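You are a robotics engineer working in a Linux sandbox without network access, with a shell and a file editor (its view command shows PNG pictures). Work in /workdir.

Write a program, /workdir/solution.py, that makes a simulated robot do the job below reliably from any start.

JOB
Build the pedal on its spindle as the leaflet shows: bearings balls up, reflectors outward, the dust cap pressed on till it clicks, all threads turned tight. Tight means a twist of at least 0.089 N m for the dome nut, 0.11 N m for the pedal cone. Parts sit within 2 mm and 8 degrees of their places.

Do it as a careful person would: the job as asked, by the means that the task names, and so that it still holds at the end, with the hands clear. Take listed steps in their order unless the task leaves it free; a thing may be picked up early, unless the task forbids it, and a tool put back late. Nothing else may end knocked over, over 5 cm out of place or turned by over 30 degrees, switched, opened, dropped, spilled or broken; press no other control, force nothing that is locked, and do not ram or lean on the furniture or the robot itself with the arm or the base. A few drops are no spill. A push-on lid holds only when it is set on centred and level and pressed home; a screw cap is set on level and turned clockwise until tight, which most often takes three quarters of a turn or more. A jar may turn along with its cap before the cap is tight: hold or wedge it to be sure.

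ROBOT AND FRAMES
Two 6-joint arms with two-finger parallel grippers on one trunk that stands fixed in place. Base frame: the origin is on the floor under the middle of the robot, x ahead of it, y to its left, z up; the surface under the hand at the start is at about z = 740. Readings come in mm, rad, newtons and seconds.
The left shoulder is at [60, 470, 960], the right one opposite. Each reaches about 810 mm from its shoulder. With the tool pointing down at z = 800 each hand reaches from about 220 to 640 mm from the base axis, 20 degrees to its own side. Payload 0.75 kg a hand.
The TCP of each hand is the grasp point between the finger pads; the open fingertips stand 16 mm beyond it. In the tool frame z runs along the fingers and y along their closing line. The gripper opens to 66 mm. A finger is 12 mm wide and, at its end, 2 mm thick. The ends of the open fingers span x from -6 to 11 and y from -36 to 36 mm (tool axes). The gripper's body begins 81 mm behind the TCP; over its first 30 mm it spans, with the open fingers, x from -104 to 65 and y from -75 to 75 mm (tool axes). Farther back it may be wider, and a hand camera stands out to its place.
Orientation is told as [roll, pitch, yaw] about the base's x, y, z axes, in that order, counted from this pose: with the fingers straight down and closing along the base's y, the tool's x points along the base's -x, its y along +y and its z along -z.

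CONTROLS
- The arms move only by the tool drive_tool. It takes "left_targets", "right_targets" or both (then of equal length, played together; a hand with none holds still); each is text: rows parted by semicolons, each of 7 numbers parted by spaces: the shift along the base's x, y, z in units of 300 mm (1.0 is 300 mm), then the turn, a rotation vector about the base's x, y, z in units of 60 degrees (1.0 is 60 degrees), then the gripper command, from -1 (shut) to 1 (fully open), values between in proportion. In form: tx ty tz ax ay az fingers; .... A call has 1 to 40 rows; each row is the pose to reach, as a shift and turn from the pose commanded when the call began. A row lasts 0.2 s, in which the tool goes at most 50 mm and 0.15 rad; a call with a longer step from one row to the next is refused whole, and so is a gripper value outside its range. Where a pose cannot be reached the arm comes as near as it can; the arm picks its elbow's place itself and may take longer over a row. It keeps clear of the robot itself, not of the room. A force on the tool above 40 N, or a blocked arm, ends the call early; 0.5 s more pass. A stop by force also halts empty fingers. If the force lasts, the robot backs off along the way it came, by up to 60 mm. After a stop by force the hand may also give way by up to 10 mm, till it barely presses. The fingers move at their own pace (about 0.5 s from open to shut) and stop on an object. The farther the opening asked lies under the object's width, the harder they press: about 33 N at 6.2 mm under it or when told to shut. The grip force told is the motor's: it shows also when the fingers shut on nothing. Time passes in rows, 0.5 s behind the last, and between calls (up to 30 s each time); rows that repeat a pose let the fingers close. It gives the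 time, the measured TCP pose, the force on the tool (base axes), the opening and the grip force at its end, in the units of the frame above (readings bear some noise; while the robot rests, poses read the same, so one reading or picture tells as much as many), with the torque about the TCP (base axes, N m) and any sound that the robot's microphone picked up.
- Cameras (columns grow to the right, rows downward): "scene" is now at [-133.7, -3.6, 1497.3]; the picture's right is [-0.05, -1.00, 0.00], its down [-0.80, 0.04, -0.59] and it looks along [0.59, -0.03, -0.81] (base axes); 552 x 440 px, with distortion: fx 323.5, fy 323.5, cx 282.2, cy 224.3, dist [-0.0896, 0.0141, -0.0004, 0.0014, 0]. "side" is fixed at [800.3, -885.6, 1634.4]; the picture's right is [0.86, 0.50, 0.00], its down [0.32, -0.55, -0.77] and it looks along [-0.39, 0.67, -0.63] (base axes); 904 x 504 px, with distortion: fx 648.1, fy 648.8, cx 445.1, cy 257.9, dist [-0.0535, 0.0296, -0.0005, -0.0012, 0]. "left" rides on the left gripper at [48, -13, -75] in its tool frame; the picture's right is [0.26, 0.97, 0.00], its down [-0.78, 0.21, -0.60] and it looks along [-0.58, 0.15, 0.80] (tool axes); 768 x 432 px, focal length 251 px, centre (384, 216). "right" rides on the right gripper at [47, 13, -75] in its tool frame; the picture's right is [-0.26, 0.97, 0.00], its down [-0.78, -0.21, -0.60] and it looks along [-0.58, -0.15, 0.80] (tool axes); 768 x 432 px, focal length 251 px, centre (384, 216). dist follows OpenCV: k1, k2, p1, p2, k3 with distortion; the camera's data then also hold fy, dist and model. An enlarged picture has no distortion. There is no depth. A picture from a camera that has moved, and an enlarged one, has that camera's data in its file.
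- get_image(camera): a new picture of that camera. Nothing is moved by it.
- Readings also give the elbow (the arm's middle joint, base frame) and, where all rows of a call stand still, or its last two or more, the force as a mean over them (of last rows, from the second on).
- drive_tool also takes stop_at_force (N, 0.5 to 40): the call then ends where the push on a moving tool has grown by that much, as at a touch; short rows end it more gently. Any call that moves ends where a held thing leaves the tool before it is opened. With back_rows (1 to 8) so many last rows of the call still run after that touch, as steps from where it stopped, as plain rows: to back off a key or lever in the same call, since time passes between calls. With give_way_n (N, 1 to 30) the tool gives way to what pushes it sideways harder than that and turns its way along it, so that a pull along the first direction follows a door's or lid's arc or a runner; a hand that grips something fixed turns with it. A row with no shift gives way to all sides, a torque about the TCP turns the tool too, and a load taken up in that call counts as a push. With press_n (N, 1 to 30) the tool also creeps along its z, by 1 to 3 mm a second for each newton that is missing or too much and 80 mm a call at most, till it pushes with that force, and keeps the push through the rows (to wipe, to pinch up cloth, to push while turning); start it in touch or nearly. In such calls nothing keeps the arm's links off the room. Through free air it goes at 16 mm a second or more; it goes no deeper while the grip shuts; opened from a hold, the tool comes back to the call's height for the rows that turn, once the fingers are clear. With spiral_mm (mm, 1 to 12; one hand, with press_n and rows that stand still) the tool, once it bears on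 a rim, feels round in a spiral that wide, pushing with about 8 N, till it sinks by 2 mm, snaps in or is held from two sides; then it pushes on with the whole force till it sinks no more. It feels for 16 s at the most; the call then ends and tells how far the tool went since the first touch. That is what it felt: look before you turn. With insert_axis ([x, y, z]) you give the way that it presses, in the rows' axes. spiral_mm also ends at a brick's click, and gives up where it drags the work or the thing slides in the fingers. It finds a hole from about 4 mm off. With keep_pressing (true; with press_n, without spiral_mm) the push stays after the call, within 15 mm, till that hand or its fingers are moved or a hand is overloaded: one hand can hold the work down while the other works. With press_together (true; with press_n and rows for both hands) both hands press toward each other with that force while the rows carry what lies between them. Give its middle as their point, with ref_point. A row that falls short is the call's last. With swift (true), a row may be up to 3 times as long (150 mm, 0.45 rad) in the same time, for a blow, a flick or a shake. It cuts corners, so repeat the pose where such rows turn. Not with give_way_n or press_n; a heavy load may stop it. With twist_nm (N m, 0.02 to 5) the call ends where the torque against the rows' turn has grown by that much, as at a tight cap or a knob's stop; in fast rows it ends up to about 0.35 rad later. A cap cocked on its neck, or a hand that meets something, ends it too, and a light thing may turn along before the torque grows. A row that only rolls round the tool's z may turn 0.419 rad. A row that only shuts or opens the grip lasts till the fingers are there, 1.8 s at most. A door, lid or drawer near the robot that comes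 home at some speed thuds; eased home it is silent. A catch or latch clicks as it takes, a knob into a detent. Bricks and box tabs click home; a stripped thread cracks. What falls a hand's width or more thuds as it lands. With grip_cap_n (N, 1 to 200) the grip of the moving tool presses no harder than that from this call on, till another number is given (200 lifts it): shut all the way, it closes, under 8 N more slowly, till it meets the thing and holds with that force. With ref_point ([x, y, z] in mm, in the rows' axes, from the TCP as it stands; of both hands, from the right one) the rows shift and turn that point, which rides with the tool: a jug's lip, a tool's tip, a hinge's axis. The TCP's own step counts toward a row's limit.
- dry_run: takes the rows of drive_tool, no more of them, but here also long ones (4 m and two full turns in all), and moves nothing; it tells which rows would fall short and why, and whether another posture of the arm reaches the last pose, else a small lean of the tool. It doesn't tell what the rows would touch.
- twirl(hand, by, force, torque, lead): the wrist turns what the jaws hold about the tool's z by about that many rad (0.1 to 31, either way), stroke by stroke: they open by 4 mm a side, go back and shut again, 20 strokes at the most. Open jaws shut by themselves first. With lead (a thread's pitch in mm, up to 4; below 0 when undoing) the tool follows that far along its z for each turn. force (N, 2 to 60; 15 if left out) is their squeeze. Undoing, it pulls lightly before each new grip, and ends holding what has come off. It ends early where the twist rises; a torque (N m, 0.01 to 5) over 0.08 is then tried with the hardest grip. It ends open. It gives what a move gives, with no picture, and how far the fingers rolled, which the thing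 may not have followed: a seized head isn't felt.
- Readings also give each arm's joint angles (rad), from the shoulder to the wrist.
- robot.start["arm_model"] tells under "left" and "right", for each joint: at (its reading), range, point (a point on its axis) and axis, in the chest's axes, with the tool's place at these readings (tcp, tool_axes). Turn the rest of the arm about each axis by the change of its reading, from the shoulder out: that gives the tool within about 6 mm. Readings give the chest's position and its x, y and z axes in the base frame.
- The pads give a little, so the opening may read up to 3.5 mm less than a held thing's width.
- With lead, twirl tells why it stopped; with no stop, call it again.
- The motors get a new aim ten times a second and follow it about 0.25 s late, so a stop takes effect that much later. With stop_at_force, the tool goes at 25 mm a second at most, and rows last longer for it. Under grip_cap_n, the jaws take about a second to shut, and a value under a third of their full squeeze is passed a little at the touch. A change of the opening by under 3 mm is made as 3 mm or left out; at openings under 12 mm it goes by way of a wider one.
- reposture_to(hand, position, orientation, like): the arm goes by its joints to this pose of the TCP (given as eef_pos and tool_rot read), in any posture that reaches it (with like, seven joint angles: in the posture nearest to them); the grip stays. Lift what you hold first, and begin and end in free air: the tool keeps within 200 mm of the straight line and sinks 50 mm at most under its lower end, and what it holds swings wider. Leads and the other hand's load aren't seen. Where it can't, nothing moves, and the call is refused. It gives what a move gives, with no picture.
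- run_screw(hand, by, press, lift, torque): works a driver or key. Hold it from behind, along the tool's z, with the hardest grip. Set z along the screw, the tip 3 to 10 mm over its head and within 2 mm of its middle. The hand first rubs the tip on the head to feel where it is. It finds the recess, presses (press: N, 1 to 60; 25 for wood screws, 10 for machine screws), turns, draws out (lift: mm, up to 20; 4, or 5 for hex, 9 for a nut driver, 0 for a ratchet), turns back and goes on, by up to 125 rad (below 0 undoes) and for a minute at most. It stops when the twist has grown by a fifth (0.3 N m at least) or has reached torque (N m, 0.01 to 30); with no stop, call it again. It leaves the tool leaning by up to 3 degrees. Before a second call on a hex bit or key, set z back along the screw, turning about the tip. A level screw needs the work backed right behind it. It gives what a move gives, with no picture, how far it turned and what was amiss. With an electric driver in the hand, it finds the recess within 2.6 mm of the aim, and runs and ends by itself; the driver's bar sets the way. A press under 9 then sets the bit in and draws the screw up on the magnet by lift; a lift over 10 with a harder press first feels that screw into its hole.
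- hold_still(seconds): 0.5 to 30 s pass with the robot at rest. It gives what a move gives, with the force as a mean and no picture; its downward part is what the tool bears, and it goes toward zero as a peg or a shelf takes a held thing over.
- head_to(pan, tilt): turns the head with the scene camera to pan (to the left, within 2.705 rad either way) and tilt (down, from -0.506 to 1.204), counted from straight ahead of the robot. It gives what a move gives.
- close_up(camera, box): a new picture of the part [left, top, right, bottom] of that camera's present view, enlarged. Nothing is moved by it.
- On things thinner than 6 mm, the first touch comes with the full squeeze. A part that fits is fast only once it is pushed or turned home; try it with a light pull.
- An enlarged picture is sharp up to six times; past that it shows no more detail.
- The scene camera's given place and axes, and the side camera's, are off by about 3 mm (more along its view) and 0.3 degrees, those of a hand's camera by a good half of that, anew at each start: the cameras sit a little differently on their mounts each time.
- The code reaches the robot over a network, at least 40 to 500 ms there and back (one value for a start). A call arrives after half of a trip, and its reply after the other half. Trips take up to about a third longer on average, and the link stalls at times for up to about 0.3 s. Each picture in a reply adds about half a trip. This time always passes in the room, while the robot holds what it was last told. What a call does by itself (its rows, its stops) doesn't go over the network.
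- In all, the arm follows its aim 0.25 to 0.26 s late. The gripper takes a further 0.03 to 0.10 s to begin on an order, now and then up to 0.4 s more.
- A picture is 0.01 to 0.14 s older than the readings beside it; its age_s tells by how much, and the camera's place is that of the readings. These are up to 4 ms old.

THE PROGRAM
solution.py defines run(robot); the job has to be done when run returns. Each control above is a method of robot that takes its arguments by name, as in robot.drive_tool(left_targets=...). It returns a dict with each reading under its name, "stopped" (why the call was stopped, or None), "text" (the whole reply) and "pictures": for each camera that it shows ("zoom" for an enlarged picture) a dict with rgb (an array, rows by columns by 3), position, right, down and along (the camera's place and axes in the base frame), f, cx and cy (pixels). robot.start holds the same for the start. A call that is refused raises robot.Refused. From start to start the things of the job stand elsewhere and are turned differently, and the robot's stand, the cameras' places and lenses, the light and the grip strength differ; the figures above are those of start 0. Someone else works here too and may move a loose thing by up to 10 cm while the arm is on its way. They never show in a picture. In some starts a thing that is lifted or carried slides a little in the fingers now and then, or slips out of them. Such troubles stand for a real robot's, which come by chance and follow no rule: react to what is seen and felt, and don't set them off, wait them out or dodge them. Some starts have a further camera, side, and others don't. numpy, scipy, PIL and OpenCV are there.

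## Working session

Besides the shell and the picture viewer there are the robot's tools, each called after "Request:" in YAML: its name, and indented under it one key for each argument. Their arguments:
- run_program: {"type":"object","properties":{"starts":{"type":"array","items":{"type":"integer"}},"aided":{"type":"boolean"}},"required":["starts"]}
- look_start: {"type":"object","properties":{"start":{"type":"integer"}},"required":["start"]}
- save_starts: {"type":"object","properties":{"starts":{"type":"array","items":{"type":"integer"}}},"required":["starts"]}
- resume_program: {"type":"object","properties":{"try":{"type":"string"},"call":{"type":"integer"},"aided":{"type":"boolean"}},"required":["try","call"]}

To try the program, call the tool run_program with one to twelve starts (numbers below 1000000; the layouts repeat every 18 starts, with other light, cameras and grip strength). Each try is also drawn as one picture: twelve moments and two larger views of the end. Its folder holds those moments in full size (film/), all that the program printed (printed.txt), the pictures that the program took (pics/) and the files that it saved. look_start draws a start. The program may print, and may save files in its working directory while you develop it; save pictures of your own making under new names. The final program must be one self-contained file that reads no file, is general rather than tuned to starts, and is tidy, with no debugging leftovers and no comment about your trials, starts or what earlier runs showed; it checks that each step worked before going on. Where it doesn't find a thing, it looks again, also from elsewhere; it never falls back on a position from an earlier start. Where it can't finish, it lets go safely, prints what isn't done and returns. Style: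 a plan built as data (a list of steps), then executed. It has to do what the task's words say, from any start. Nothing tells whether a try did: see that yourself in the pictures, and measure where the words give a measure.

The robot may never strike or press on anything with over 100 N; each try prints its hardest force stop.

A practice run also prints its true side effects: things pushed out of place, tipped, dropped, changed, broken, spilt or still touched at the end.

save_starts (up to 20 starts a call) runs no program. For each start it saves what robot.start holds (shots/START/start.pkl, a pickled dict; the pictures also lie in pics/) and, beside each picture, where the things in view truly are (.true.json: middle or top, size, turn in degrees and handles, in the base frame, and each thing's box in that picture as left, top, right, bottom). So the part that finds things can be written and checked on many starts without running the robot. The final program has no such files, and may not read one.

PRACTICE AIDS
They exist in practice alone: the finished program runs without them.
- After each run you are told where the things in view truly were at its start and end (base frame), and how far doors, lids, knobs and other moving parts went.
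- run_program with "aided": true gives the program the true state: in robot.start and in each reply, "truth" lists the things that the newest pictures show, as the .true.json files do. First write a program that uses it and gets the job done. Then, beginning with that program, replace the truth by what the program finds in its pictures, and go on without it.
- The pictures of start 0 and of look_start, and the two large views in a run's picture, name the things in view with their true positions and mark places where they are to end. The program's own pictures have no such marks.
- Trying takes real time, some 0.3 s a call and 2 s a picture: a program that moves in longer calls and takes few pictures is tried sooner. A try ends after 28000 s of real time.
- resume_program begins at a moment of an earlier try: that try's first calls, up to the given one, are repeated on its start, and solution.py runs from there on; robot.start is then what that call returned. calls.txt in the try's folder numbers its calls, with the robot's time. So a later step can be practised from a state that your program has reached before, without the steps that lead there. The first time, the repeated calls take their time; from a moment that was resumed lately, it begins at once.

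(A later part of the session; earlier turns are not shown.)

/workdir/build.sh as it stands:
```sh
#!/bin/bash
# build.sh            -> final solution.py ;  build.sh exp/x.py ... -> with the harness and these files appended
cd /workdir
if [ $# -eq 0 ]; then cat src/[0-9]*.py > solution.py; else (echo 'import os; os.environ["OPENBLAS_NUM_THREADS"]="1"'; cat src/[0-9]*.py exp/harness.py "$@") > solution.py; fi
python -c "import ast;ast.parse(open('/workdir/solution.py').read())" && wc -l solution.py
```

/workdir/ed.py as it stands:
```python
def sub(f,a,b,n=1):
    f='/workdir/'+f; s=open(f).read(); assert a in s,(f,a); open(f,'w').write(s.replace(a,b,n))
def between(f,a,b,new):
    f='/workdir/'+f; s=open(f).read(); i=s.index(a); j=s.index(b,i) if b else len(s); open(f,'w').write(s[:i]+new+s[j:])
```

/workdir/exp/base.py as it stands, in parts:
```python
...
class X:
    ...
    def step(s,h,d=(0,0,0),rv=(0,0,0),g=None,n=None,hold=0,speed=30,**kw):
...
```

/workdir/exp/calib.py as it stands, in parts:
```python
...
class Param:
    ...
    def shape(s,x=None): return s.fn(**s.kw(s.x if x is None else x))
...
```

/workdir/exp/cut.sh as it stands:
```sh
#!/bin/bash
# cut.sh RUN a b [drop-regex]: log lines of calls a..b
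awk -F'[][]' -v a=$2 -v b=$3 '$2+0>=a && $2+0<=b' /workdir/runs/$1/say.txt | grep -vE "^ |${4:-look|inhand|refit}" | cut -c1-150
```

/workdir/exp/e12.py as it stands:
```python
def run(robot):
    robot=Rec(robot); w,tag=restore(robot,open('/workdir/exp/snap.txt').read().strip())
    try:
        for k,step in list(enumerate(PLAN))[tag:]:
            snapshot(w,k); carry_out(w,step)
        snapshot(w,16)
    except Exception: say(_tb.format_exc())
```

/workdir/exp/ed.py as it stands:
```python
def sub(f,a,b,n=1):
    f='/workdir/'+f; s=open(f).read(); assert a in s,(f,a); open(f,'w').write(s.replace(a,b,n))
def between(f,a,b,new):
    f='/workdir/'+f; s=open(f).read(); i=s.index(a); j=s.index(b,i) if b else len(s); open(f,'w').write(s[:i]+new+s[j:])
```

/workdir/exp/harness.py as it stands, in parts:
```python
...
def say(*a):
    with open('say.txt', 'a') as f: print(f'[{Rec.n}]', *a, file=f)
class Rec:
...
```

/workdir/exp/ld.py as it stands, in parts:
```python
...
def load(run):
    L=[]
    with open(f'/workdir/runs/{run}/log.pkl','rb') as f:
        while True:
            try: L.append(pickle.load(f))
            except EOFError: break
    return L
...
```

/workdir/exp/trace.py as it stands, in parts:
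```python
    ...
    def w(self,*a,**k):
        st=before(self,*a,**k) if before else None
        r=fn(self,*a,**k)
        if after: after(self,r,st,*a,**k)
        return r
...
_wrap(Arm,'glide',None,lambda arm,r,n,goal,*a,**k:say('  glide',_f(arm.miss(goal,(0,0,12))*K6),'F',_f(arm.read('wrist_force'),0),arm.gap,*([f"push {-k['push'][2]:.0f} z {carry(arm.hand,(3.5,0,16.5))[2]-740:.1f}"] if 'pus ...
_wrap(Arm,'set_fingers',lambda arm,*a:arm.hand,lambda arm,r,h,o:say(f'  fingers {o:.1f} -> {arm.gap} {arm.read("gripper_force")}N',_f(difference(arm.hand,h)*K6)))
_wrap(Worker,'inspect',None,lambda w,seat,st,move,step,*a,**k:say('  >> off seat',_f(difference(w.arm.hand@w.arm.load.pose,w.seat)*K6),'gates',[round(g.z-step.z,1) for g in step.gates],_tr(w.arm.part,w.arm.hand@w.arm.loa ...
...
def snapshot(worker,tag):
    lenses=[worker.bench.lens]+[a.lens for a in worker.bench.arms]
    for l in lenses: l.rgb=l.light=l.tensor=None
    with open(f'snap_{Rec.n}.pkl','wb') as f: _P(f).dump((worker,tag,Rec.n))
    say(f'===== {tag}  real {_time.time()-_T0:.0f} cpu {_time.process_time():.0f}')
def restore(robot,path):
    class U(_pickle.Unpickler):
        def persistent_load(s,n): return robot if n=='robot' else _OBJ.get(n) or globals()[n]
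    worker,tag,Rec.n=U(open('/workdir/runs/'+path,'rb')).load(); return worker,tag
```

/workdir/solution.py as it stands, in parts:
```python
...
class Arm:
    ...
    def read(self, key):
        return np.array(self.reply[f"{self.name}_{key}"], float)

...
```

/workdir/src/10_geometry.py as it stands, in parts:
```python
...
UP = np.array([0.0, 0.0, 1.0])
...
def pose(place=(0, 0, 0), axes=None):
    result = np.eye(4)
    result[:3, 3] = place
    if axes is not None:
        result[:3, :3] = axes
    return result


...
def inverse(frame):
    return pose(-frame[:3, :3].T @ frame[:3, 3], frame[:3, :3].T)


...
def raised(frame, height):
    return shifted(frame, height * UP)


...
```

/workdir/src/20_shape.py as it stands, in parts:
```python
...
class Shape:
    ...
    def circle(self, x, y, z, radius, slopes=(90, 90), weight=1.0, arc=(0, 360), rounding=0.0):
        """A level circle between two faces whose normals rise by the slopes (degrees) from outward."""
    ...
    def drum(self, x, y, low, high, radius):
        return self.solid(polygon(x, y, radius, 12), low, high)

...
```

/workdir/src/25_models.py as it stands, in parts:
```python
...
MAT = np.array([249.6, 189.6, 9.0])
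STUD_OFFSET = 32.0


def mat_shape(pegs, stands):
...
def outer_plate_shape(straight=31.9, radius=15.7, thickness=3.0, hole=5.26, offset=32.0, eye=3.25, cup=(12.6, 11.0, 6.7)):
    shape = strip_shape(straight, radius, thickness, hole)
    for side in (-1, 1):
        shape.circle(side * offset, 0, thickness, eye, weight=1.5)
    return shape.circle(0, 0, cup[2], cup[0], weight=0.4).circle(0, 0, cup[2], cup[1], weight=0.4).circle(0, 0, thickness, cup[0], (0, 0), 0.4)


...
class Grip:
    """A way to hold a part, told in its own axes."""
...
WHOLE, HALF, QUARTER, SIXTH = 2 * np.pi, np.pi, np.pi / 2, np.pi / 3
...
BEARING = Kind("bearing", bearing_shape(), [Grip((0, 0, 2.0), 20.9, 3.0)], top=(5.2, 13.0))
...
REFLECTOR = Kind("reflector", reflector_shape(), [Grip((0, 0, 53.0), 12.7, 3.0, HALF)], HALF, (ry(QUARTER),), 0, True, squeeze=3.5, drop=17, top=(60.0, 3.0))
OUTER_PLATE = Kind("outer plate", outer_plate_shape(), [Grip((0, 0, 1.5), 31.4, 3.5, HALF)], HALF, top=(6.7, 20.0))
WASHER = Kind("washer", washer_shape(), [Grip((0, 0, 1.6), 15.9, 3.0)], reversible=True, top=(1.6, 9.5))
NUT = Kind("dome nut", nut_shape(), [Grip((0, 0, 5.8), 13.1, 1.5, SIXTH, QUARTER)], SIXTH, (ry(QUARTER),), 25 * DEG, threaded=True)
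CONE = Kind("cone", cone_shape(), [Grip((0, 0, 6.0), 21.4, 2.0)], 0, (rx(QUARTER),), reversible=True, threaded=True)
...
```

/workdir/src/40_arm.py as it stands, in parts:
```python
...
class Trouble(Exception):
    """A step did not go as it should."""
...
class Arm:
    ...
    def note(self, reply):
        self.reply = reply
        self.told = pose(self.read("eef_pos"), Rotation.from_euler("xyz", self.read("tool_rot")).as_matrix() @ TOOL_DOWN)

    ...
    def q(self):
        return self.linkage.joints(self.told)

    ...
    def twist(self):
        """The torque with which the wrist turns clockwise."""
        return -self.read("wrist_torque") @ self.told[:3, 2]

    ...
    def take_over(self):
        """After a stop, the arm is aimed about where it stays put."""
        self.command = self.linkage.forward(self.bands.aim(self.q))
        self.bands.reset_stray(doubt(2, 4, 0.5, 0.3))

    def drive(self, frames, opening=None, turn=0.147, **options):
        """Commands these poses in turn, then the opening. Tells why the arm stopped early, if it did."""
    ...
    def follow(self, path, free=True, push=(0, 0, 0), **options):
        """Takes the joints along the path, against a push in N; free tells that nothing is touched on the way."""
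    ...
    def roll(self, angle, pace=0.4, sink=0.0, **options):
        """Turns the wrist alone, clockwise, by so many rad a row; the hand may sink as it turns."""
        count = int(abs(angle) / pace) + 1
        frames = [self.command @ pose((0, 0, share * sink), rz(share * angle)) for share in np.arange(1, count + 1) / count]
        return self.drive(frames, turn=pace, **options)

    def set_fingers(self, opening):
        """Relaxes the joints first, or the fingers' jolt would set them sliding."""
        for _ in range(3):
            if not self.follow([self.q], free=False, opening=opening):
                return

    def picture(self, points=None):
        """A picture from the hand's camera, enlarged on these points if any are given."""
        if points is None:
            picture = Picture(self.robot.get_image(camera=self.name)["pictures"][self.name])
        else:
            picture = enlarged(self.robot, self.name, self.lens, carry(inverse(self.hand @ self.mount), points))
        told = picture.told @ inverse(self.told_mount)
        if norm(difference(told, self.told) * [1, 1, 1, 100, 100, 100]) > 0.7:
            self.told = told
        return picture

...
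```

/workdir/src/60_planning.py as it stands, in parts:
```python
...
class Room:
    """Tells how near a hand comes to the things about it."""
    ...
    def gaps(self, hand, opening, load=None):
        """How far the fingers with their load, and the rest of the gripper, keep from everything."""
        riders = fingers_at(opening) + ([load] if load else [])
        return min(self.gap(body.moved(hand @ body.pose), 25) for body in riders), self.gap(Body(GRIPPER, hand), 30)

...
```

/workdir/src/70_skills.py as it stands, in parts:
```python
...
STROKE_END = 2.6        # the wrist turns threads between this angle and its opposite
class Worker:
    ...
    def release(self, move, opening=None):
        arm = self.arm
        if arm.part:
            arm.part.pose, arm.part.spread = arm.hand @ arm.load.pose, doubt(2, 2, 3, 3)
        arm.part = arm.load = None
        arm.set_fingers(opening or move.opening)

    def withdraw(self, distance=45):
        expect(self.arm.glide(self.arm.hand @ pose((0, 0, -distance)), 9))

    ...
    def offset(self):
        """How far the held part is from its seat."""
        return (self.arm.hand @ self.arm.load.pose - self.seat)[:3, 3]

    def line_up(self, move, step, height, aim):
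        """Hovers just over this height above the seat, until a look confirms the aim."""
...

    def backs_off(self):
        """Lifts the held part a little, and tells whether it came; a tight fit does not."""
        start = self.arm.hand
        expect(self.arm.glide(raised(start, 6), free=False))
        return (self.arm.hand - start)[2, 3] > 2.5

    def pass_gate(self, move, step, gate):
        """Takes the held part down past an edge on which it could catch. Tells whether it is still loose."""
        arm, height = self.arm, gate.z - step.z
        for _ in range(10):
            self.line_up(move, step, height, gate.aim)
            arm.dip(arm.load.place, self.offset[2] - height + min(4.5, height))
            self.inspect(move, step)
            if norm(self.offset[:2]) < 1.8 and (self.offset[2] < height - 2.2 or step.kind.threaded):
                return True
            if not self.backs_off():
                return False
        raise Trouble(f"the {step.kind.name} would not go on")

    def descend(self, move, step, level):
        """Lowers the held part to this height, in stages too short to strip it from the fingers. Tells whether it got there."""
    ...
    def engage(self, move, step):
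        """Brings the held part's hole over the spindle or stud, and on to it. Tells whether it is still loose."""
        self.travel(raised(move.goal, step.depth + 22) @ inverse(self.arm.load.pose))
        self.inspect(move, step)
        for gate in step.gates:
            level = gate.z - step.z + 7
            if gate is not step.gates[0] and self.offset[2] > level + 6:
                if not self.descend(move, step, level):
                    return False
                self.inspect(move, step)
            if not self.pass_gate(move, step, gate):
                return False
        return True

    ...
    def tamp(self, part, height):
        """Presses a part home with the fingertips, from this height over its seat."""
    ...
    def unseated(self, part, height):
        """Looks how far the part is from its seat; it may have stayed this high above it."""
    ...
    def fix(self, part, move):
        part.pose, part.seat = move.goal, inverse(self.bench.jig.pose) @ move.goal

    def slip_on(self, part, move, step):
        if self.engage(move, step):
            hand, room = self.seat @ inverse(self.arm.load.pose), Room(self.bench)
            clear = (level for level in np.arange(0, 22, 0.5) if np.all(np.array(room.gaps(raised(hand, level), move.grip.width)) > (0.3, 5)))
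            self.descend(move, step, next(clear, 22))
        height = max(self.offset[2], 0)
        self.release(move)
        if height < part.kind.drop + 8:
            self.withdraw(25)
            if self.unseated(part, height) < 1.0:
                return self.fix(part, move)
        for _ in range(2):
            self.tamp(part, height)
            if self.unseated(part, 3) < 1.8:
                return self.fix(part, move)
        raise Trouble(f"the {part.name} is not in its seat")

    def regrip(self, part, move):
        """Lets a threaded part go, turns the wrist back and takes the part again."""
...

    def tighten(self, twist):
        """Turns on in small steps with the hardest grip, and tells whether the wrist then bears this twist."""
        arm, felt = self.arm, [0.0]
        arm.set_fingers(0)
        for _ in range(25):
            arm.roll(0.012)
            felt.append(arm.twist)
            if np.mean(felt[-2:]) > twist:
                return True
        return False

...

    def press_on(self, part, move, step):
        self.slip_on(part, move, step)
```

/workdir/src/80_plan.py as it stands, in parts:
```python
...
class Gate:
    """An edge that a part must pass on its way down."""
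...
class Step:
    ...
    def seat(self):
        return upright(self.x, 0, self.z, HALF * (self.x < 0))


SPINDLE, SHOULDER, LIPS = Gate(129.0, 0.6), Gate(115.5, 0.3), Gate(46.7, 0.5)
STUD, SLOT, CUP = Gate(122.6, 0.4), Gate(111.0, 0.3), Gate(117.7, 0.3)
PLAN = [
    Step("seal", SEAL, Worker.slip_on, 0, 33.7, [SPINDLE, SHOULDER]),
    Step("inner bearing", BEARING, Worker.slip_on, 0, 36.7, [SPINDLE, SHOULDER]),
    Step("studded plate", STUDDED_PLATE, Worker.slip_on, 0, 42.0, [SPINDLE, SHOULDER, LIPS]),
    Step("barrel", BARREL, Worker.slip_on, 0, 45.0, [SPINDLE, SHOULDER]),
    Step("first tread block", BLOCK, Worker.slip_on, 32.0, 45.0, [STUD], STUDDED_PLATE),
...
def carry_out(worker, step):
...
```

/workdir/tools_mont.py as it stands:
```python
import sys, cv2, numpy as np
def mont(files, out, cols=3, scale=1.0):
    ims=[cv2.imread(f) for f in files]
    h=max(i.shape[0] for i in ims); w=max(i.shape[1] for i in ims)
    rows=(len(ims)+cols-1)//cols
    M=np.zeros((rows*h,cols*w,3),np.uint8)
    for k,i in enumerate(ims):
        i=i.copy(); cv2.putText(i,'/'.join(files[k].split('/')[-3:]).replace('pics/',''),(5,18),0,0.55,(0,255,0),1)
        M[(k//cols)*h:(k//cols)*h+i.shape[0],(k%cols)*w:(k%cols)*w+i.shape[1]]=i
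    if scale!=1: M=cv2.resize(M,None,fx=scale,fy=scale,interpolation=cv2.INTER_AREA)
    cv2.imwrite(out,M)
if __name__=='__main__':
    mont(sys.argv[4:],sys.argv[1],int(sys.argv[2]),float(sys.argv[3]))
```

```bash
cd /workdir && cat exp/calls.py; python3 exp/calls.py 033_start8 221 245 | grep -v -E "get_image|close_up" | cut -c1-190
```

```text
from dev import *
L=load(sys.argv[1]); a,b=int(sys.argv[2]),int(sys.argv[3]); t0=0
for e in L[a:b+1]:
    if 'time_s' not in e or e['pics'] and e['call']!='start': print(e['n'],e['call'],e['kw']); continue
    kw=dict(e['kw']); h='left' if 'left_targets' in kw or kw.get('hand')=='left' else 'right'
    rows=kw.pop(h+'_targets','0 0 0 0 0 0 0').split(';'); r=np.array(rows[-1].split(),float)*[300,300,300,60,60,60,33]+[0,0,0,0,0,0,33]
    print(e['n'],h[0],f"t{e['time_s']:.1f} n{len(rows)}",np.round(r,1),np.array(e[h+'_eef_pos']),np.round(np.array(e[h+'_tool_rot'])/DEG,1),'g',e[h+'_finger_gap'],e[h+'_gripper_force'],'F',np.round(e[h+'_wrist_force']),np.array(e[h+'_wrist_torque'])[2],kw or '',(e['stopped'] or '')[:40])
893 r t930.8 n1 [ -0.7  -1.  -13.8  -1.1   0.7   0.7  20.6] [316.4  48.1 878.8] [ -0.9  -3.2 153.9] g 20.3 0.1 F [ 6. 13.  1.] -0.02  
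894 r t931.9 n2 [-0.3 -0.3 -0.4 -0.2  0.  -0.2  9.1] [316.6  47.9 879.6] [ -1.   -3.2 153.9] g 12.2 18.9 F [ 6. 12.  1.] 0.01  
895 r t937.0 n14 [ -0.    0.1  -0.8   3.6  -8.5 119.2   9.1] [316.5  48.3 881.1] [ -2.5   2.5 -86.2] g 12.2 18.5 F [-3. -6. -3.] 0.01 {'twist_nm': 0.08} 
896 r t938.5 n2 [ 0.1  0.1  3.1  0.1  0.2  0.5 20.6] [315.3  48.9 882.4] [ -2.7   2.8 -86.1] g 20.3 0.1 F [ -8. -15.  -5.] -0.04  
897 r t941.9 n14 [  0.    0.    0.   -2.    4.4 -59.8  20.6] [316.6  48.8 883.9] [  -3.6   -0.8 -146.7] g 20.3 0.0 F [-0.  0.  0.] 0.01  
900 r t943.4 n1 [ -0.3  -1.4 -15.3  -1.3   0.6  -0.3  20.6] [316.3  48.6 878.5] [  -3.3   -1.1 -146.3] g 20.3 0.1 F [-4. -7.  3.] 0.03  
901 r t944.2 n1 [ 3.   1.8 26.6  2.3 -1.1 -0.2 20.6] [317.4  48.7 879.6] [  -3.4   -0.8 -146.3] g 20.3 0.2 F [14. 27. -0.] -0.01  
902 r t945.0 n1 [ -3.1  -2.5 -26.3  -2.5   1.2   0.2  20.6] [316.6  47.4 878.2] [  -3.4   -1.1 -146.3] g 20.3 0.1 F [4. 7. 4.] 0.0  
903 r t946.7 n2 [ 0.6  1.3 12.   1.3 -0.5  0.   9.1] [316.2  47.3 877.7] [  -3.4   -1.1 -146.3] g 12.2 18.7 F [-4. -8.  1.] -0.01  
904 r t949.6 n18 [-0.   0.1 -0.8  2.1 -4.2 59.4  9.1] [319.4  47.1 882.6] [ 3.6 -0.2 49.9] g 12.5 19.0 F [ 7. 11.  1.] -0.04 {'twist_nm': 0.08} stopped in row 11 (right hand): the torq
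905 r t950.7 n2 [ 0.   0.   0.   0.   0.   0.  20.6] [319.   47.3 882.5] [ 3.7 -0.2 50.4] g 20.3 0.1 F [3. 4. 1.] -0.07  
906 r t952.5 n6 [  0.    0.    0.    3.9  -9.  119.6  20.6] [316.8  48.5 880.2] [ -2.4  -2.8 170.3] g 20.3 0.1 F [ 2.  6. -1.] -0.05  
909 r t954.0 n1 [  0.6  -1.1 -10.6  -1.3   0.3   2.   20.6] [317.6  47.3 879.8] [ -2.1  -2.8 172.6] g 20.3 0.8 F [-12. -24.  -1.] -0.06  
910 r t954.8 n1 [ 1.4  1.5 26.5  2.3 -1.1 -1.2 20.6] [319.1  47.  880.4] [ -2.2  -2.8 172. ] g 20.3 0.1 F [14. 29. -0.] 0.04  
911 r t955.6 n1 [-3.7  1.   1.5 -0.1 -0.   0.7 20.6] [317.4  46.1 883.4] [ -1.9  -2.8 172. ] g 20.3 0.1 F [-0. -3. -7.] 0.02  
912 r t956.5 n1 [  2.7  -2.7 -28.   -2.    1.   -0.5  20.6] [318.3  48.  880.6] [ -2.3  -2.8 171.8] g 20.3 0.1 F [1. 2. 5.] 0.03  
913 r t957.3 n1 [-0.4  1.4 26.4  1.8 -1.2  0.1 20.6] [319.   47.5 883.2] [ -2.2  -2.5 171.8] g 20.3 0.0 F [ 3.  6. -4.] -0.01  
914 r t959.2 n2 [ -0.5   0.2 -12.   -0.8   0.6  -0.    9.1] [319.   47.5 886.9] [ -2.3  -2.4 171.8] g 12.2 18.0 F [ -5. -12.  -0.] 0.01  
915 r t960.4 n16 [ -0.    0.1  -0.8   2.6  -7.7 101.2   9.1] [327.9  42.5 886. ] [ -1.2  -2.5 151.6] g 12.2 32.4 F [ 7. 13.  3.] 0.02 {'twist_nm': 0.08} stopped in row 3 (right hand): the to
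916 r t961.8 n2 [ 0.   0.   0.   0.   0.   0.  20.6] [327.5  43.6 890.4] [ -1.4  -2.6 152.2] g 20.3 0.0 F [1. 2. 2.] 0.01  
917 r t963.0 n3 [ 0.   0.   0.   0.9 -4.2 59.8 20.6] [327.2  43.7 885. ] [  -2.8    0.  -148.6] g 20.3 0.0 F [ 6. 10.  1.] 0.01  
```

```bash
cd /workdir
python3 - <<'EOF'
from ed import *
f='src/40_arm.py'
between(f,'    def set_fingers(','    def picture(','''    def set_fingers(self, opening, bearing=0.0):
        """Relaxes the joints first, or the fingers' jolt would set them sliding. The hand may bear down with so many N."""
        for _ in range(3):
            if not self.follow([self.q], free=False, push=-bearing * UP, opening=opening):
                return

''')
f='src/70_skills.py'
between(f,'    def tighten(','    def press_on(','''    def stroke(self):
        """Turns the held part as far as the wrist goes, slowly if it is near its seat. Tells whether it met resistance."""
        arm, pace = self.arm, 0.04 if self.offset[2] < 2 else 0.3
        arm.set_fingers(arm.opening, bearing=6)
        while arm.q[5] < STROKE_END - 0.1:
            angle = min(STROKE_END - arm.q[5], 39 * pace)
            if arm.roll(angle, pace, THREAD_PITCH * angle / WHOLE, twist_nm=0.07) or arm.twist > 0.13:
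                return True
        return False

    def tighten(self, twist):
        """Turns on in small steps with the hardest grip, and tells whether the wrist then bears this twist."""
        arm, felt = self.arm, [0.0]
        arm.set_fingers(0, bearing=8)
        for _ in range(25):
            arm.roll(0.008)
            felt.append(arm.twist)
            if np.mean(felt[-2:]) > twist:
                return True
        return False

    def screw_on(self, part, move, step):
        self.engage(move, step)
        for _ in range(20):
            if abs(self.arm.gap + 1 - move.grip.width) < 1.3 and self.stroke() and self.offset[2] < 3 and self.tighten(step.twist):
                break
            self.regrip(part, move)
        else:
            raise Trouble(f"the {part.name} would not turn tight")
        self.release(move, 2 * part.kind.radius + 5.5)
        self.withdraw(25)
        if self.unseated(part, 0) > 1.8:
            raise Trouble(f"the {part.name} is not in its seat")
        self.fix(part, move)

''')
sub('src/25_models.py','Grip((0, 0, 5.8), 13.1','Grip((0, 0, 6.4), 13.1')
EOF
echo 033_start8/snap_779.pkl > exp/snap.txt; ./build.sh exp/trace.py exp/e12.py; grep -n "^779\|^ *779" runs/033_start8/calls.txt | cut -c1-100; wc -l runs/033_start8/calls.txt
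```

```text
2220 solution.py
779:779 788.6 s close_up
919 runs/033_start8/calls.txt
```

Request:
resume_program:
  try: "033_start8"
  call: 779
  aided: true

```text
start 8: the program ran to its end; ended at 829 s after 40 calls; force stops 0; side effects: dome nut is still touched; picture: runs/034_start8/film.png
truly, at the start (base frame, mm): pedal spindle middle [393.0, 23.0, 805.0], turned -101.0 degrees; blue seal middle [335.0, -134.0, 758.0], turned -92.0 degrees; pedal bearing middle [333.0, -191.0, 760.0], turned -92.0 degrees; studded end plate middle [523.0, 278.0, 786.0], turned 175.0 degrees; pedal barrel middle [418.0, 232.0, 782.0], turned 46.0 degrees; rubber tread block middle [438.0, 171.0, 782.0], turned 5.0 degrees; amber reflector middle [448.0, -274.0, 779.0], turned -92.0 degrees; rubber tread block middle [393.0, 159.0, 782.0], turned 126.0 degrees; amber reflector middle [447.0, -322.0, 779.0], turned -92.0 degrees; outer end plate middle [356.0, 318.0, 762.0], turned -91.0 degrees; pedal washer middle [332.0, -251.0, 759.0], turned -92.0 degrees; pedal washer middle [330.0, -306.0, 759.0], turned -92.0 degrees; pedal bearing middle [391.0, -248.0, 760.0], turned -92.0 degrees; dome nut middle [395.0, -196.0, 756.0], turned -52.0 degrees; dome nut middle [437.0, -137.0, 756.0], turned -90.0 degrees; pedal cone middle [497.0, -366.0, 744.0], turned 104.0 degrees
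truly, at the end (base frame, mm): pedal spindle middle [308.0, 16.0, 805.0], turned -106.0 degrees; studded end plate middle [308.0, 17.0, 823.0], turned 73.0 degrees; pedal barrel middle [308.0, 17.0, 818.0], turned 27.0 degrees; rubber tread block middle [318.0, 49.0, 818.0], turned 75.0 degrees; rubber tread block middle [298.0, -15.0, 819.0], turned -105.0 degrees; outer end plate middle [308.0, 17.0, 855.0], turned -108.0 degrees; pedal washer middle [299.0, -14.0, 855.0], turned -83.0 degrees; pedal washer middle [318.0, 47.0, 855.0], turned -171.0 degrees; pedal bearing middle [391.0, -248.0, 760.0], turned -91.0 degrees; dome nut middle [299.0, -14.0, 863.0], turned 33.0 degrees; dome nut middle [318.0, 48.0, 868.0], turned 42.0 degrees; pedal cone middle [497.0, -366.0, 744.0], turned 104.0 degrees; dust cap middle [435.0, -222.0, 758.0], turned 80.0 degrees; block board middle [400.0, 251.0, 752.0], turned -91.0 degrees; bearing board middle [394.0, -228.0, 751.0], turned -91.0 degrees; pedal leaflet middle [680.0, -4.0, 873.0], turned -89.0 degrees
```

```bash
cd /workdir && exp/cut.sh 034_start8 0 9999 "look|inhand|refit (outer|dome)|fingers|settle|travel|roll -|roll 5.2. q6 2.[56]|glide.*[0-9]\] [0-9.]*$" | tail -120
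```

```text
[779] ===== 12  real 445 cpu 1
[779] PLAN dome nut: right w13.1 pitch0 pick lean0 az57 put lean0 az-167 at [320 42 856] final=True cost 1.1 cpu 0.0
[803]   >> off seat [1.0 -0.8 29.0 0.7 -0.6 0.8] gates [7.0] TRUE [10 30 151] tilt 1 yaw 149
[815]   >> off seat [0.1 -0.1 9.3 0.3 -0.1 0.0] gates [7.0] TRUE [9 31 131] tilt 0 yaw 149
[819]   >> off seat [0.4 -0.0 6.3 -0.2 -0.2 -0.3] gates [7.0] TRUE [10 32 128] tilt 1 yaw 148
[819] Traceback (most recent call last):
TypeError: <lambda>() got an unexpected keyword argument 'bearing'
```

```bash
cd /workdir && python3 - <<'EOF'
from ed import *
sub('exp/trace.py',"lambda arm,*a:arm.hand,lambda arm,r,h,o:say","lambda arm,*a,**k:arm.hand,lambda arm,r,h,o,**k:say")
sub('src/25_models.py','STUD_OFFSET = 32.0\n','STUD_OFFSET = 32.0\nTHREAD_PITCH = 1.0\n')
EOF
cat > exp/lint.py <<'EOF'
import ast,builtins,sys,symtable,re
s=open('/workdir/solution.py').read(); t=symtable.symtable(s,'s','exec'); top={x.get_name() for x in t.get_symbols() if x.is_assigned() or x.is_imported() or x.is_namespace()}|set(dir(builtins))
def walk(t):
    for x in t.get_symbols():
        if x.is_global() and x.is_referenced() and x.get_name() not in top: print('UNDEFINED',x.get_name(),'in',t.get_name())
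    for c in t.get_children(): walk(c)
walk(t)
tree=ast.parse(s); defs={n.name for n in ast.walk(tree) if isinstance(n,(ast.FunctionDef,ast.ClassDef))}
st={n.attr for n in ast.walk(tree) if isinstance(n,ast.Attribute) and isinstance(n.ctx,ast.Store)}|{n.id for n in ast.walk(tree) if isinstance(n,ast.Name) and isinstance(n.ctx,ast.Store)}
for n in ast.walk(tree):
    if isinstance(n,ast.Attribute) and (isinstance(n.value,ast.Name) and n.value.id in('self','arm','bench','part','move','step','worker','kind') or isinstance(n.value,ast.Attribute) and n.value.attr in('arm','bench','kind')) and n.attr not in defs|st: print('NO ATTR',n.attr,n.lineno)
if len(sys.argv)>1:
    for d in sorted(defs|{x for x in top if x.isupper()}):
        if len(re.findall(r'\b'+d+r'\b',s))==1 and not d.startswith('__'): print('UNUSED',d)
EOF
echo 'python3 /workdir/exp/lint.py' >> build.sh; ./build.sh exp/trace.py exp/e12.py
```

```text
2221 solution.py
```

Request:
resume_program:
  try: "033_start8"
  call: 779
  aided: true

```text
start 8: the program ran to its end; ended at 1171 s after 350 calls; force stops 0; side effects: pedal bearing is still touched; picture: runs/035_start8/film.png
truly, at the start (base frame, mm): pedal spindle middle [393.0, 23.0, 805.0], turned -101.0 degrees; blue seal middle [335.0, -134.0, 758.0], turned -92.0 degrees; pedal bearing middle [333.0, -191.0, 760.0], turned -92.0 degrees; studded end plate middle [523.0, 278.0, 786.0], turned 175.0 degrees; pedal barrel middle [418.0, 232.0, 782.0], turned 46.0 degrees; rubber tread block middle [438.0, 171.0, 782.0], turned 5.0 degrees; amber reflector middle [448.0, -274.0, 779.0], turned -92.0 degrees; rubber tread block middle [393.0, 159.0, 782.0], turned 126.0 degrees; amber reflector middle [447.0, -322.0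, 779.0], turned -92.0 degrees; outer end plate middle [356.0, 318.0, 762.0], turned -91.0 degrees; pedal washer middle [332.0, -251.0, 759.0], turned -92.0 degrees; pedal washer middle [330.0, -306.0, 759.0], turned -92.0 degrees; pedal bearing middle [391.0, -248.0, 760.0], turned -92.0 degrees; dome nut middle [395.0, -196.0, 756.0], turned -52.0 degrees; dome nut middle [437.0, -137.0, 756.0], turned -90.0 degrees; pedal cone middle [497.0, -366.0, 744.0], turned 104.0 degrees
truly, at the end (base frame, mm): pedal spindle middle [308.0, 16.0, 805.0], turned -106.0 degrees; studded end plate middle [309.0, 17.0, 822.0], turned 74.0 degrees; pedal barrel middle [309.0, 17.0, 818.0], turned 28.0 degrees; rubber tread block middle [318.0, 49.0, 818.0], turned 75.0 degrees; rubber tread block middle [299.0, -15.0, 818.0], turned -105.0 degrees; outer end plate middle [309.0, 17.0, 855.0], turned -106.0 degrees; pedal washer middle [300.0, -14.0, 855.0], turned -83.0 degrees; pedal washer middle [317.0, 48.0, 855.0], turned -172.0 degrees; pedal bearing middle [309.0, 17.0, 869.0], turned -78.0 degrees; dome nut middle [300.0, -14.0, 863.0], turned 33.0 degrees; dome nut middle [318.0, 47.0, 863.0], turned 47.0 degrees; pedal cone middle [497.0, -366.0, 744.0], turned 104.0 degrees; dust cap middle [435.0, -222.0, 758.0], turned 80.0 degrees; block board middle [400.0, 251.0, 752.0], turned -91.0 degrees; bearing board middle [394.0, -228.0, 751.0], turned -91.0 degrees; pedal leaflet middle [680.0, -4.0, 873.0], turned -89.0 degrees
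```

```bash
cd /workdir && exp/cut.sh 035_start8 0 9999 "look|inhand|refit (outer|dome)|fingers|settle|travel|roll -|roll 5.2. q6 2.[56]|glide.*[0-9]\] [0-9.]*$" | tail -120
```

```text
[779] ===== 12  real 0 cpu 1
[779] PLAN dome nut: right w13.1 pitch0 pick lean0 az57 put lean0 az-167 at [320 42 856] final=True cost 1.1 cpu 0.0
[797]   >> off seat [0.5 -0.3 27.9 0.9 -0.4 1.0] gates [7.0] TRUE [10 31 150] tilt 1 yaw 150
[808]   >> off seat [0.7 0.1 8.9 1.4 -0.6 -1.4] gates [7.0] TRUE [10 31 131] tilt 1 yaw 148
[814]   >> off seat [0.5 0.9 9.7 -0.1 -0.8 0.2] gates [7.0] TRUE [10 32 132] tilt 1 yaw 150
[818]   >> off seat [0.2 0.0 6.3 -0.6 -0.6 0.5] gates [7.0] TRUE [10 32 128] tilt 1 yaw 150
[820]   roll 4.87 q6 2.587 tw 0.02 12.2 
[904]   roll 1.56 q6 -1.091 tw 0.02 12.2 
[905]   roll 1.56 q6 0.473 tw 0.07 12.2 
[906]   roll 1.56 q6 2.034 tw 0.06 12.2 
[907]   roll 0.57 q6 2.597 tw 0.05 12.2 
[919]   ! drive_tool stopped in row 36 (right hand): the torque grew by the amount asked; the commanded pose is now the measured one
[919]   roll 1.56 q6 -1.294 tw 0.00 12.2 stopped in row 36 (right hand): the torque grew by the amount asked; the commanded pose is now the measured o
[921]   roll 0.01 q6 -1.294 tw 0.12 12.2 
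[922]   roll 0.01 q6 -1.287 tw 0.07 12.2 
[923]   roll 0.01 q6 -1.278 tw 0.11 12.2 
[924]   roll 0.01 q6 -1.279 tw 0.11 12.2 
[925]   roll 0.01 q6 -1.264 tw 0.10 12.2 
[926]   roll 0.01 q6 -1.260 tw 0.10 12.2 
[927]   roll 0.01 q6 -1.258 tw 0.21 12.2 
[928]   roll 0.01 q6 -1.248 tw 0.21 12.2 
[932]   SEATED 0.7 from 0 dome nut 0.85 [-0.0 -0.5 -0.6 1.1 0.3 3.4] TRUE [10 30 123] tilt 0 yaw 152
[932] ===== 13  real 845 cpu 10
[932] PLAN bearing: right w20.9 pitch0 pick lean0 az43 put lean0 az58 at [311 12 854] final=True cost 0.3 cpu 0.1
[935]   refit bearing 0.90 [0.4 0.7 0.0 0.0 -0.0 -0.0]
[938]   refit bearing 0.80 [-0.1 -0.1 0.1 -0.0 0.0 0.0]
[942]   refit bearing 0.75 [0.1 0.2 0.0 -0.1 0.2 0.0]
[950]   >> off seat [-1.1 1.0 37.8 -0.1 -0.1 0.5] gates [15.0, 3.7] TRUE [-1 1 155] tilt 0 yaw 30
[960]   >> off seat [0.8 0.4 17.4 0.4 0.0 0.1] gates [15.0, 3.7] TRUE [1 0 135] tilt 1 yaw 29
[963]   >> off seat [-0.1 -1.0 9.4 -0.3 0.2 0.2] gates [15.0, 3.7] TRUE [0 -1 127] tilt 0 yaw 29
[966]   >> off seat [0.6 0.3 7.4 -0.2 0.3 0.2] gates [15.0, 3.7] TRUE [1 0 124] tilt 0 yaw 29
[976]   >> off seat [0.2 0.1 7.2 0.1 -0.1 0.4] gates [15.0, 3.7] TRUE [0 0 124] tilt 0 yaw 30
[980]   >> off seat [0.6 0.7 6.8 0.5 -0.4 0.2] gates [15.0, 3.7] TRUE [1 1 124] tilt 1 yaw 29
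[984]   >> off seat [0.8 1.4 6.4 0.8 -0.6 0.2] gates [15.0, 3.7] TRUE [1 2 124] tilt 1 yaw 29
[1001]   >> off seat [-0.0 1.0 6.6 0.3 0.1 0.2] gates [15.0, 3.7] TRUE [0 1 124] tilt 0 yaw 29
[1004]   >> off seat [0.2 0.8 6.7 0.1 0.1 0.2] gates [15.0, 3.7] TRUE [0 1 124] tilt 0 yaw 29
[1008]   >> off seat [0.8 1.0 6.4 0.4 0.0 0.2] gates [15.0, 3.7] TRUE [1 1 124] tilt 0 yaw 29
[1016]   >> off seat [-0.0 0.4 6.6 0.2 -0.2 0.3] gates [15.0, 3.7] TRUE [0 1 124] tilt 0 yaw 29
[1020]   >> off seat [-0.2 0.7 6.4 0.2 -0.1 0.4] gates [15.0, 3.7] TRUE [0 1 124] tilt 0 yaw 29
[1026]   >> off seat [0.1 0.9 7.6 0.3 -0.2 0.2] gates [15.0, 3.7] TRUE [0 1 125] tilt 0 yaw 28
[1030]   >> off seat [-0.2 1.1 6.3 0.3 -0.2 0.3] gates [15.0, 3.7] TRUE [0 1 124] tilt 0 yaw 28
[1036]   >> off seat [-0.2 0.6 6.8 0.1 0.4 0.0] gates [15.0, 3.7] TRUE [0 1 124] tilt 1 yaw 28
[1041]   >> off seat [-0.1 0.8 6.9 -0.1 0.5 0.1] gates [15.0, 3.7] TRUE [0 1 124] tilt 1 yaw 28
[1045]   >> off seat [-0.3 0.9 6.8 -0.3 0.9 0.2] gates [15.0, 3.7] TRUE [0 1 124] tilt 1 yaw 28
[1056]   >> off seat [0.1 0.6 7.0 0.9 -1.4 -0.3] gates [15.0, 3.7] TRUE [0 1 124] tilt 2 yaw 28
[1061]   >> off seat [-0.1 0.3 6.8 0.4 -0.2 -0.2] gates [15.0, 3.7] TRUE [0 0 124] tilt 1 yaw 28
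[1065]   >> off seat [0.2 1.0 6.5 0.5 -0.3 -0.3] gates [15.0, 3.7] TRUE [0 1 124] tilt 1 yaw 28
[1079]   >> off seat [0.5 0.3 6.9 0.6 -0.4 0.3] gates [15.0, 3.7] TRUE [1 1 124] tilt 1 yaw 28
[1083]   >> off seat [-0.3 0.4 6.5 -0.2 1.0 0.3] gates [15.0, 3.7] TRUE [0 1 124] tilt 0 yaw 28
[1090]   >> off seat [-0.2 0.7 6.9 -0.2 -0.9 -0.2] gates [15.0, 3.7] TRUE [0 1 124] tilt 2 yaw 28
[1095]   >> off seat [-0.1 0.9 6.8 0.9 -0.8 -0.2] gates [15.0, 3.7] TRUE [0 1 124] tilt 2 yaw 28
[1099]   >> off seat [0.2 0.6 6.8 0.6 -1.4 -0.1] gates [15.0, 3.7] TRUE [1 1 124] tilt 2 yaw 28
[1104]   >> off seat [0.5 0.4 6.7 1.5 -0.4 0.0] gates [15.0, 3.7] TRUE [1 0 124] tilt 2 yaw 28
[1108]   >> off seat [1.0 1.1 6.3 1.9 -0.5 -0.0] gates [15.0, 3.7] TRUE [2 1 124] tilt 2 yaw 28
[1116]   >> off seat [0.4 0.6 6.5 0.5 0.1 -0.2] gates [15.0, 3.7] TRUE [1 1 124] tilt 1 yaw 27
[1120]   >> off seat [0.5 1.5 6.1 0.8 -0.3 -0.0] gates [15.0, 3.7] TRUE [1 2 124] tilt 1 yaw 27
[1124]   >> off seat [0.2 0.5 6.4 0.2 -0.1 0.2] gates [15.0, 3.7] TRUE [0 1 124] tilt 0 yaw 28
[1128]   >> off seat [0.5 1.2 6.5 -0.6 0.7 0.3] gates [15.0, 3.7] TRUE [1 2 124] tilt 0 yaw 28
[1129] TROUBLE the bearing would not go on
[1129] Traceback (most recent call last):
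<run_path>.Trouble: the bearing would not go on
```

```bash
cd /workdir && ls runs/035_start8/ov | awk -F_ '$1>=930 && $1<=985' | tr '\n' ' '; python3 tools_mont.py v/a.png 2 0.9 runs/035_start8/ov/0950_h.jpg runs/035_start8/ov/0984_h.jpg runs/029_start8/ov/0605_r.jpg runs/029_start0/ov/0483_r.jpg
cat > exp/e11.py <<'EOF'
def tr(name): return [(t['centre'],t['tilt'],t['yaw']) for t in Rec.truth if name in t['name'] and t['centre'][2]>800][:1]
def run(robot):
    robot=Rec(robot); w,tag=restore(robot,'035_start8/snap_932.pkl'); arm=w.arm; arm.note(robot.start); arm.take_over(); arm.opening=12
    def show(tag):
        robot.close_up(camera=arm.name,box=[284,100,484,213]); r=arm.reply
        say(tag,arm.read('eef_pos'),arm.read('wrist_force'),arm.gap,tr('bearing'),tr('outer'))
    show('start'); arm.drive([arm.command],opening=26); show('open'); robot.hold_still(seconds=1); show('later')
EOF
./build.sh exp/trace.py exp/e11.py
```

```text
0932_r.jpg 0932_w.jpg 0935_r.jpg 0935_w.jpg 0938_r.jpg 0938_w.jpg 0942_r.jpg 0942_w.jpg 0947_h.jpg 0950_h.jpg 0950_w.jpg 0960_h.jpg 0960_w.jpg 0963_h.jpg 0963_w.jpg 0966_h.jpg 0966_w.jpg 0976_h.jpg 0976_w.jpg 0980_h.jpg 0980_w.jpg 0984_h.jpg 0984_w.jpg 2221 solution.py
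```

View /workdir/v/a.png

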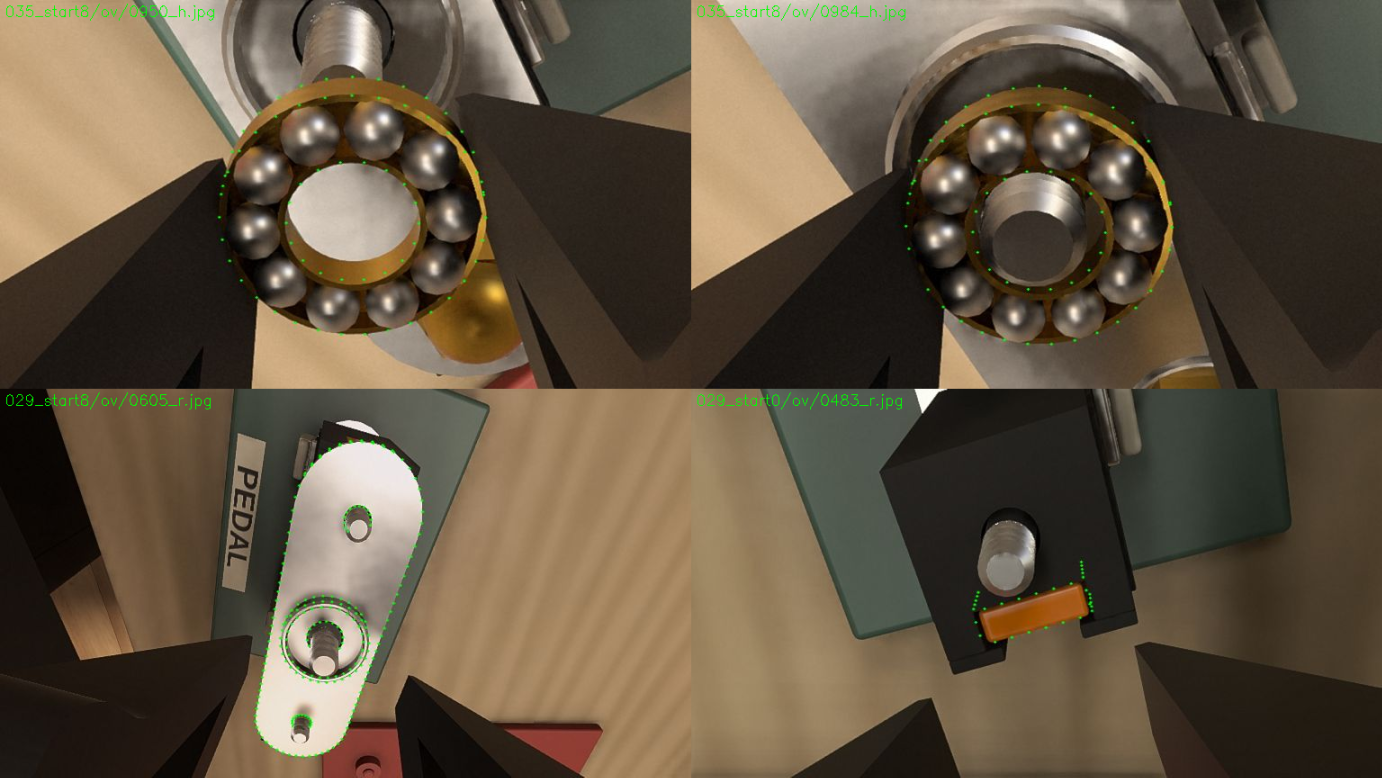

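Request:
resume_program:
  try: "035_start8"
  call: 984
  aided: true

```text
start 8: the program ran to its end; ended at 1064 s after 5 calls; force stops 0; side effects: pedal plate is still touched; picture: runs/036_start8/film.png
truly, at the start (base frame, mm): pedal spindle middle [393.0, 23.0, 805.0], turned -101.0 degrees; blue seal middle [335.0, -134.0, 758.0], turned -92.0 degrees; pedal bearing middle [333.0, -191.0, 760.0], turned -92.0 degrees; studded end plate middle [523.0, 278.0, 786.0], turned 175.0 degrees; pedal barrel middle [418.0, 232.0, 782.0], turned 46.0 degrees; rubber tread block middle [438.0, 171.0, 782.0], turned 5.0 degrees; amber reflector middle [448.0, -274.0, 779.0], turned -92.0 degrees; rubber tread block middle [393.0, 159.0, 782.0], turned 126.0 degrees; amber reflector middle [447.0, -322.0, 779.0], turned -92.0 degrees; outer end plate middle [356.0, 318.0, 762.0], turned -91.0 degrees; pedal washer middle [332.0, -251.0, 759.0], turned -92.0 degrees; pedal washer middle [330.0, -306.0, 759.0], turned -92.0 degrees; pedal bearing middle [391.0, -248.0, 760.0], turned -92.0 degrees; dome nut middle [395.0, -196.0, 756.0], turned -52.0 degrees; dome nut middle [437.0, -137.0, 756.0], turned -90.0 degrees; pedal cone middle [497.0, -366.0, 744.0], turned 104.0 degrees
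truly, at the end (base frame, mm): pedal spindle middle [308.0, 16.0, 805.0], turned -106.0 degrees; studded end plate middle [308.0, 16.0, 822.0], turned 73.0 degrees; pedal barrel middle [308.0, 16.0, 818.0], turned 27.0 degrees; rubber tread block middle [318.0, 49.0, 818.0], turned 74.0 degrees; rubber tread block middle [298.0, -15.0, 818.0], turned -106.0 degrees; outer end plate middle [308.0, 17.0, 855.0], turned -108.0 degrees; pedal washer middle [298.0, -14.0, 855.0], turned -84.0 degrees; pedal washer middle [317.0, 47.0, 855.0], turned -174.0 degrees; pedal bearing middle [309.0, 17.0, 860.0], turned -77.0 degrees; dome nut middle [298.0, -14.0, 863.0], turned 32.0 degrees; dome nut middle [317.0, 47.0, 863.0], turned 46.0 degrees; pedal cone middle [497.0, -366.0, 744.0], turned 104.0 degrees; dust cap middle [435.0, -222.0, 758.0], turned 80.0 degrees; block board middle [400.0, 251.0, 752.0], turned -91.0 degrees; bearing board middle [394.0, -228.0, 751.0], turned -91.0 degrees; pedal leaflet middle [680.0, -4.0, 873.0], turned -89.0 degrees
```

```bash
cd /workdir && cat runs/036_start8/say.txt
```

```text
[933] start [309.1  21.2 878.7] [ 3.9  7.2 16.2] 19.2 [([309.0, 18.0, 864.0], 1, -77.0)] [([308.0, 17.0, 855.0], 0, -108.0)]
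[935] open [310.4  20.1 878.7] [ -6.4 -14.8   7.9] 26.3 [([309.0, 17.0, 860.0], 7, -77.0)] [([308.0, 17.0, 855.0], 0, -108.0)]
[937] later [310.4  20.1 878.7] [ -6.4 -14.8   7.9] 26.3 [([309.0, 17.0, 860.0], 7, -77.0)] [([308.0, 17.0, 855.0], 0, -108.0)]
```

```bash
cd /workdir && python3 - <<'EOF'
from ed import *
f='src/70_skills.py'
sub(f,'''            self.line_up(move, step, height, gate.aim)
''','''            self.line_up(move, step, height, gate.aim)
            if self.lowest(move) > height:
                return False
''')
sub(f,'''Takes the held part down past an edge on which it could catch. Tells whether it is still loose.''','Takes the held part down past an edge on which it could catch. Tells whether the hand can take it farther.')
sub(f,'''and on to it. Tells whether it is still loose.''','and on to it. Tells whether the hand can take it farther.')
sub(f,'''    def backs_off(self):''','''    def lowest(self, move):
        """How near to its seat the held part can be taken before the hand meets something."""
        hand, room = self.seat @ inverse(self.arm.load.pose), Room(self.bench)
        return next((level for level in np.arange(0, 22, 0.5) if np.all(np.array(room.gaps(raised(hand, level), move.grip.width)) > (0.3, 5))), 22)

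    def backs_off(self):''')
between(f,'            hand, room = self.seat @ inverse(self.arm.load.pose), Room(self.bench)\n            clear','        height = max(self.offset','            self.descend(move, step, self.lowest(move))\n')
f='src/25_models.py'
sub(f,"    return shape.circle(0, 0, cup[2], cup[0]","    shape.drum(0, 0, thickness, 8.0, cup[0])\n    return shape.circle(0, 0, cup[2], cup[0]")
sub(f,'top=(6.7, 20.0)','top=(8.0, 22.0)')
sub('src/80_plan.py','Gate(117.7, 0.3)','Gate(119.0, 0.3)')
EOF
cat > exp/e11.py <<'EOF'
def run(robot):
    robot=Rec(robot); w,tag=restore(robot,'035_start8/snap_932.pkl'); Rec.n=984; arm=w.arm; arm.note(robot.start); arm.take_over(); b=w.bench
    try:
        step=PLAN[13]; part=next(p for p in b.parts if p.kind is BEARING and p.seat is None); w.seat=b.jig.pose@step.seat
        arm.set_fingers(28); w.withdraw(25); w.unseated(part,7); w.tamp(part,7); w.unseated(part,3)
        part.pose,part.seat=w.seat,step.seat
        for k,step in list(enumerate(PLAN))[14:]:
            snapshot(w,k); carry_out(w,step)
        snapshot(w,16)
    except Exception: say(_tb.format_exc())
EOF
./build.sh exp/trace.py exp/e11.py
```

```text
2230 solution.py
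```

Request:
resume_program:
  try: "035_start8"
  call: 984
  aided: true

```text
start 8: the program ran to its end; ended at 1307 s after 233 calls; force stops 0; side effects: pedal plate is still touched; pedal cone is still touched; picture: runs/037_start8/film.png
truly, at the start (base frame, mm): pedal spindle middle [393.0, 23.0, 805.0], turned -101.0 degrees; blue seal middle [335.0, -134.0, 758.0], turned -92.0 degrees; pedal bearing middle [333.0, -191.0, 760.0], turned -92.0 degrees; studded end plate middle [523.0, 278.0, 786.0], turned 175.0 degrees; pedal barrel middle [418.0, 232.0, 782.0], turned 46.0 degrees; rubber tread block middle [438.0, 171.0, 782.0], turned 5.0 degrees; amber reflector middle [448.0, -274.0, 779.0], turned -92.0 degrees; rubber tread block middle [393.0, 159.0, 782.0], turned 126.0 degrees; amber reflector middle [447.0, -322.0, 779.0], turned -92.0 degrees; outer end plate middle [356.0, 318.0, 762.0], turned -91.0 degrees; pedal washer middle [332.0, -251.0, 759.0], turned -92.0 degrees; pedal washer middle [330.0, -306.0, 759.0], turned -92.0 degrees; pedal bearing middle [391.0, -248.0, 760.0], turned -92.0 degrees; dome nut middle [395.0, -196.0, 756.0], turned -52.0 degrees; dome nut middle [437.0, -137.0, 756.0], turned -90.0 degrees; pedal cone middle [497.0, -366.0, 744.0], turned 104.0 degrees
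truly, at the end (base frame, mm): pedal spindle middle [312.0, 29.0, 805.0], turned -74.0 degrees; studded end plate middle [312.0, 28.0, 823.0], turned 107.0 degrees; pedal barrel middle [312.0, 28.0, 818.0], turned 61.0 degrees; rubber tread block middle [302.0, 61.0, 818.0], turned 109.0 degrees; rubber tread block middle [322.0, -3.0, 818.0], turned -71.0 degrees; outer end plate middle [312.0, 28.0, 855.0], turned -73.0 degrees; pedal washer middle [322.0, -3.0, 855.0], turned -49.0 degrees; pedal washer middle [302.0, 59.0, 855.0], turned -139.0 degrees; pedal bearing middle [313.0, 29.0, 857.0], turned -43.0 degrees; dome nut middle [303.0, 59.0, 863.0], turned 81.0 degrees; pedal cone middle [312.0, 29.0, 867.0], turned -46.0 degrees; dust cap middle [435.0, -222.0, 758.0], turned 80.0 degrees; block board middle [400.0, 251.0, 752.0], turned -91.0 degrees; bearing board middle [394.0, -228.0, 751.0], turned -91.0 degrees; pedal leaflet middle [680.0, -4.0, 873.0], turned -89.0 degrees
```

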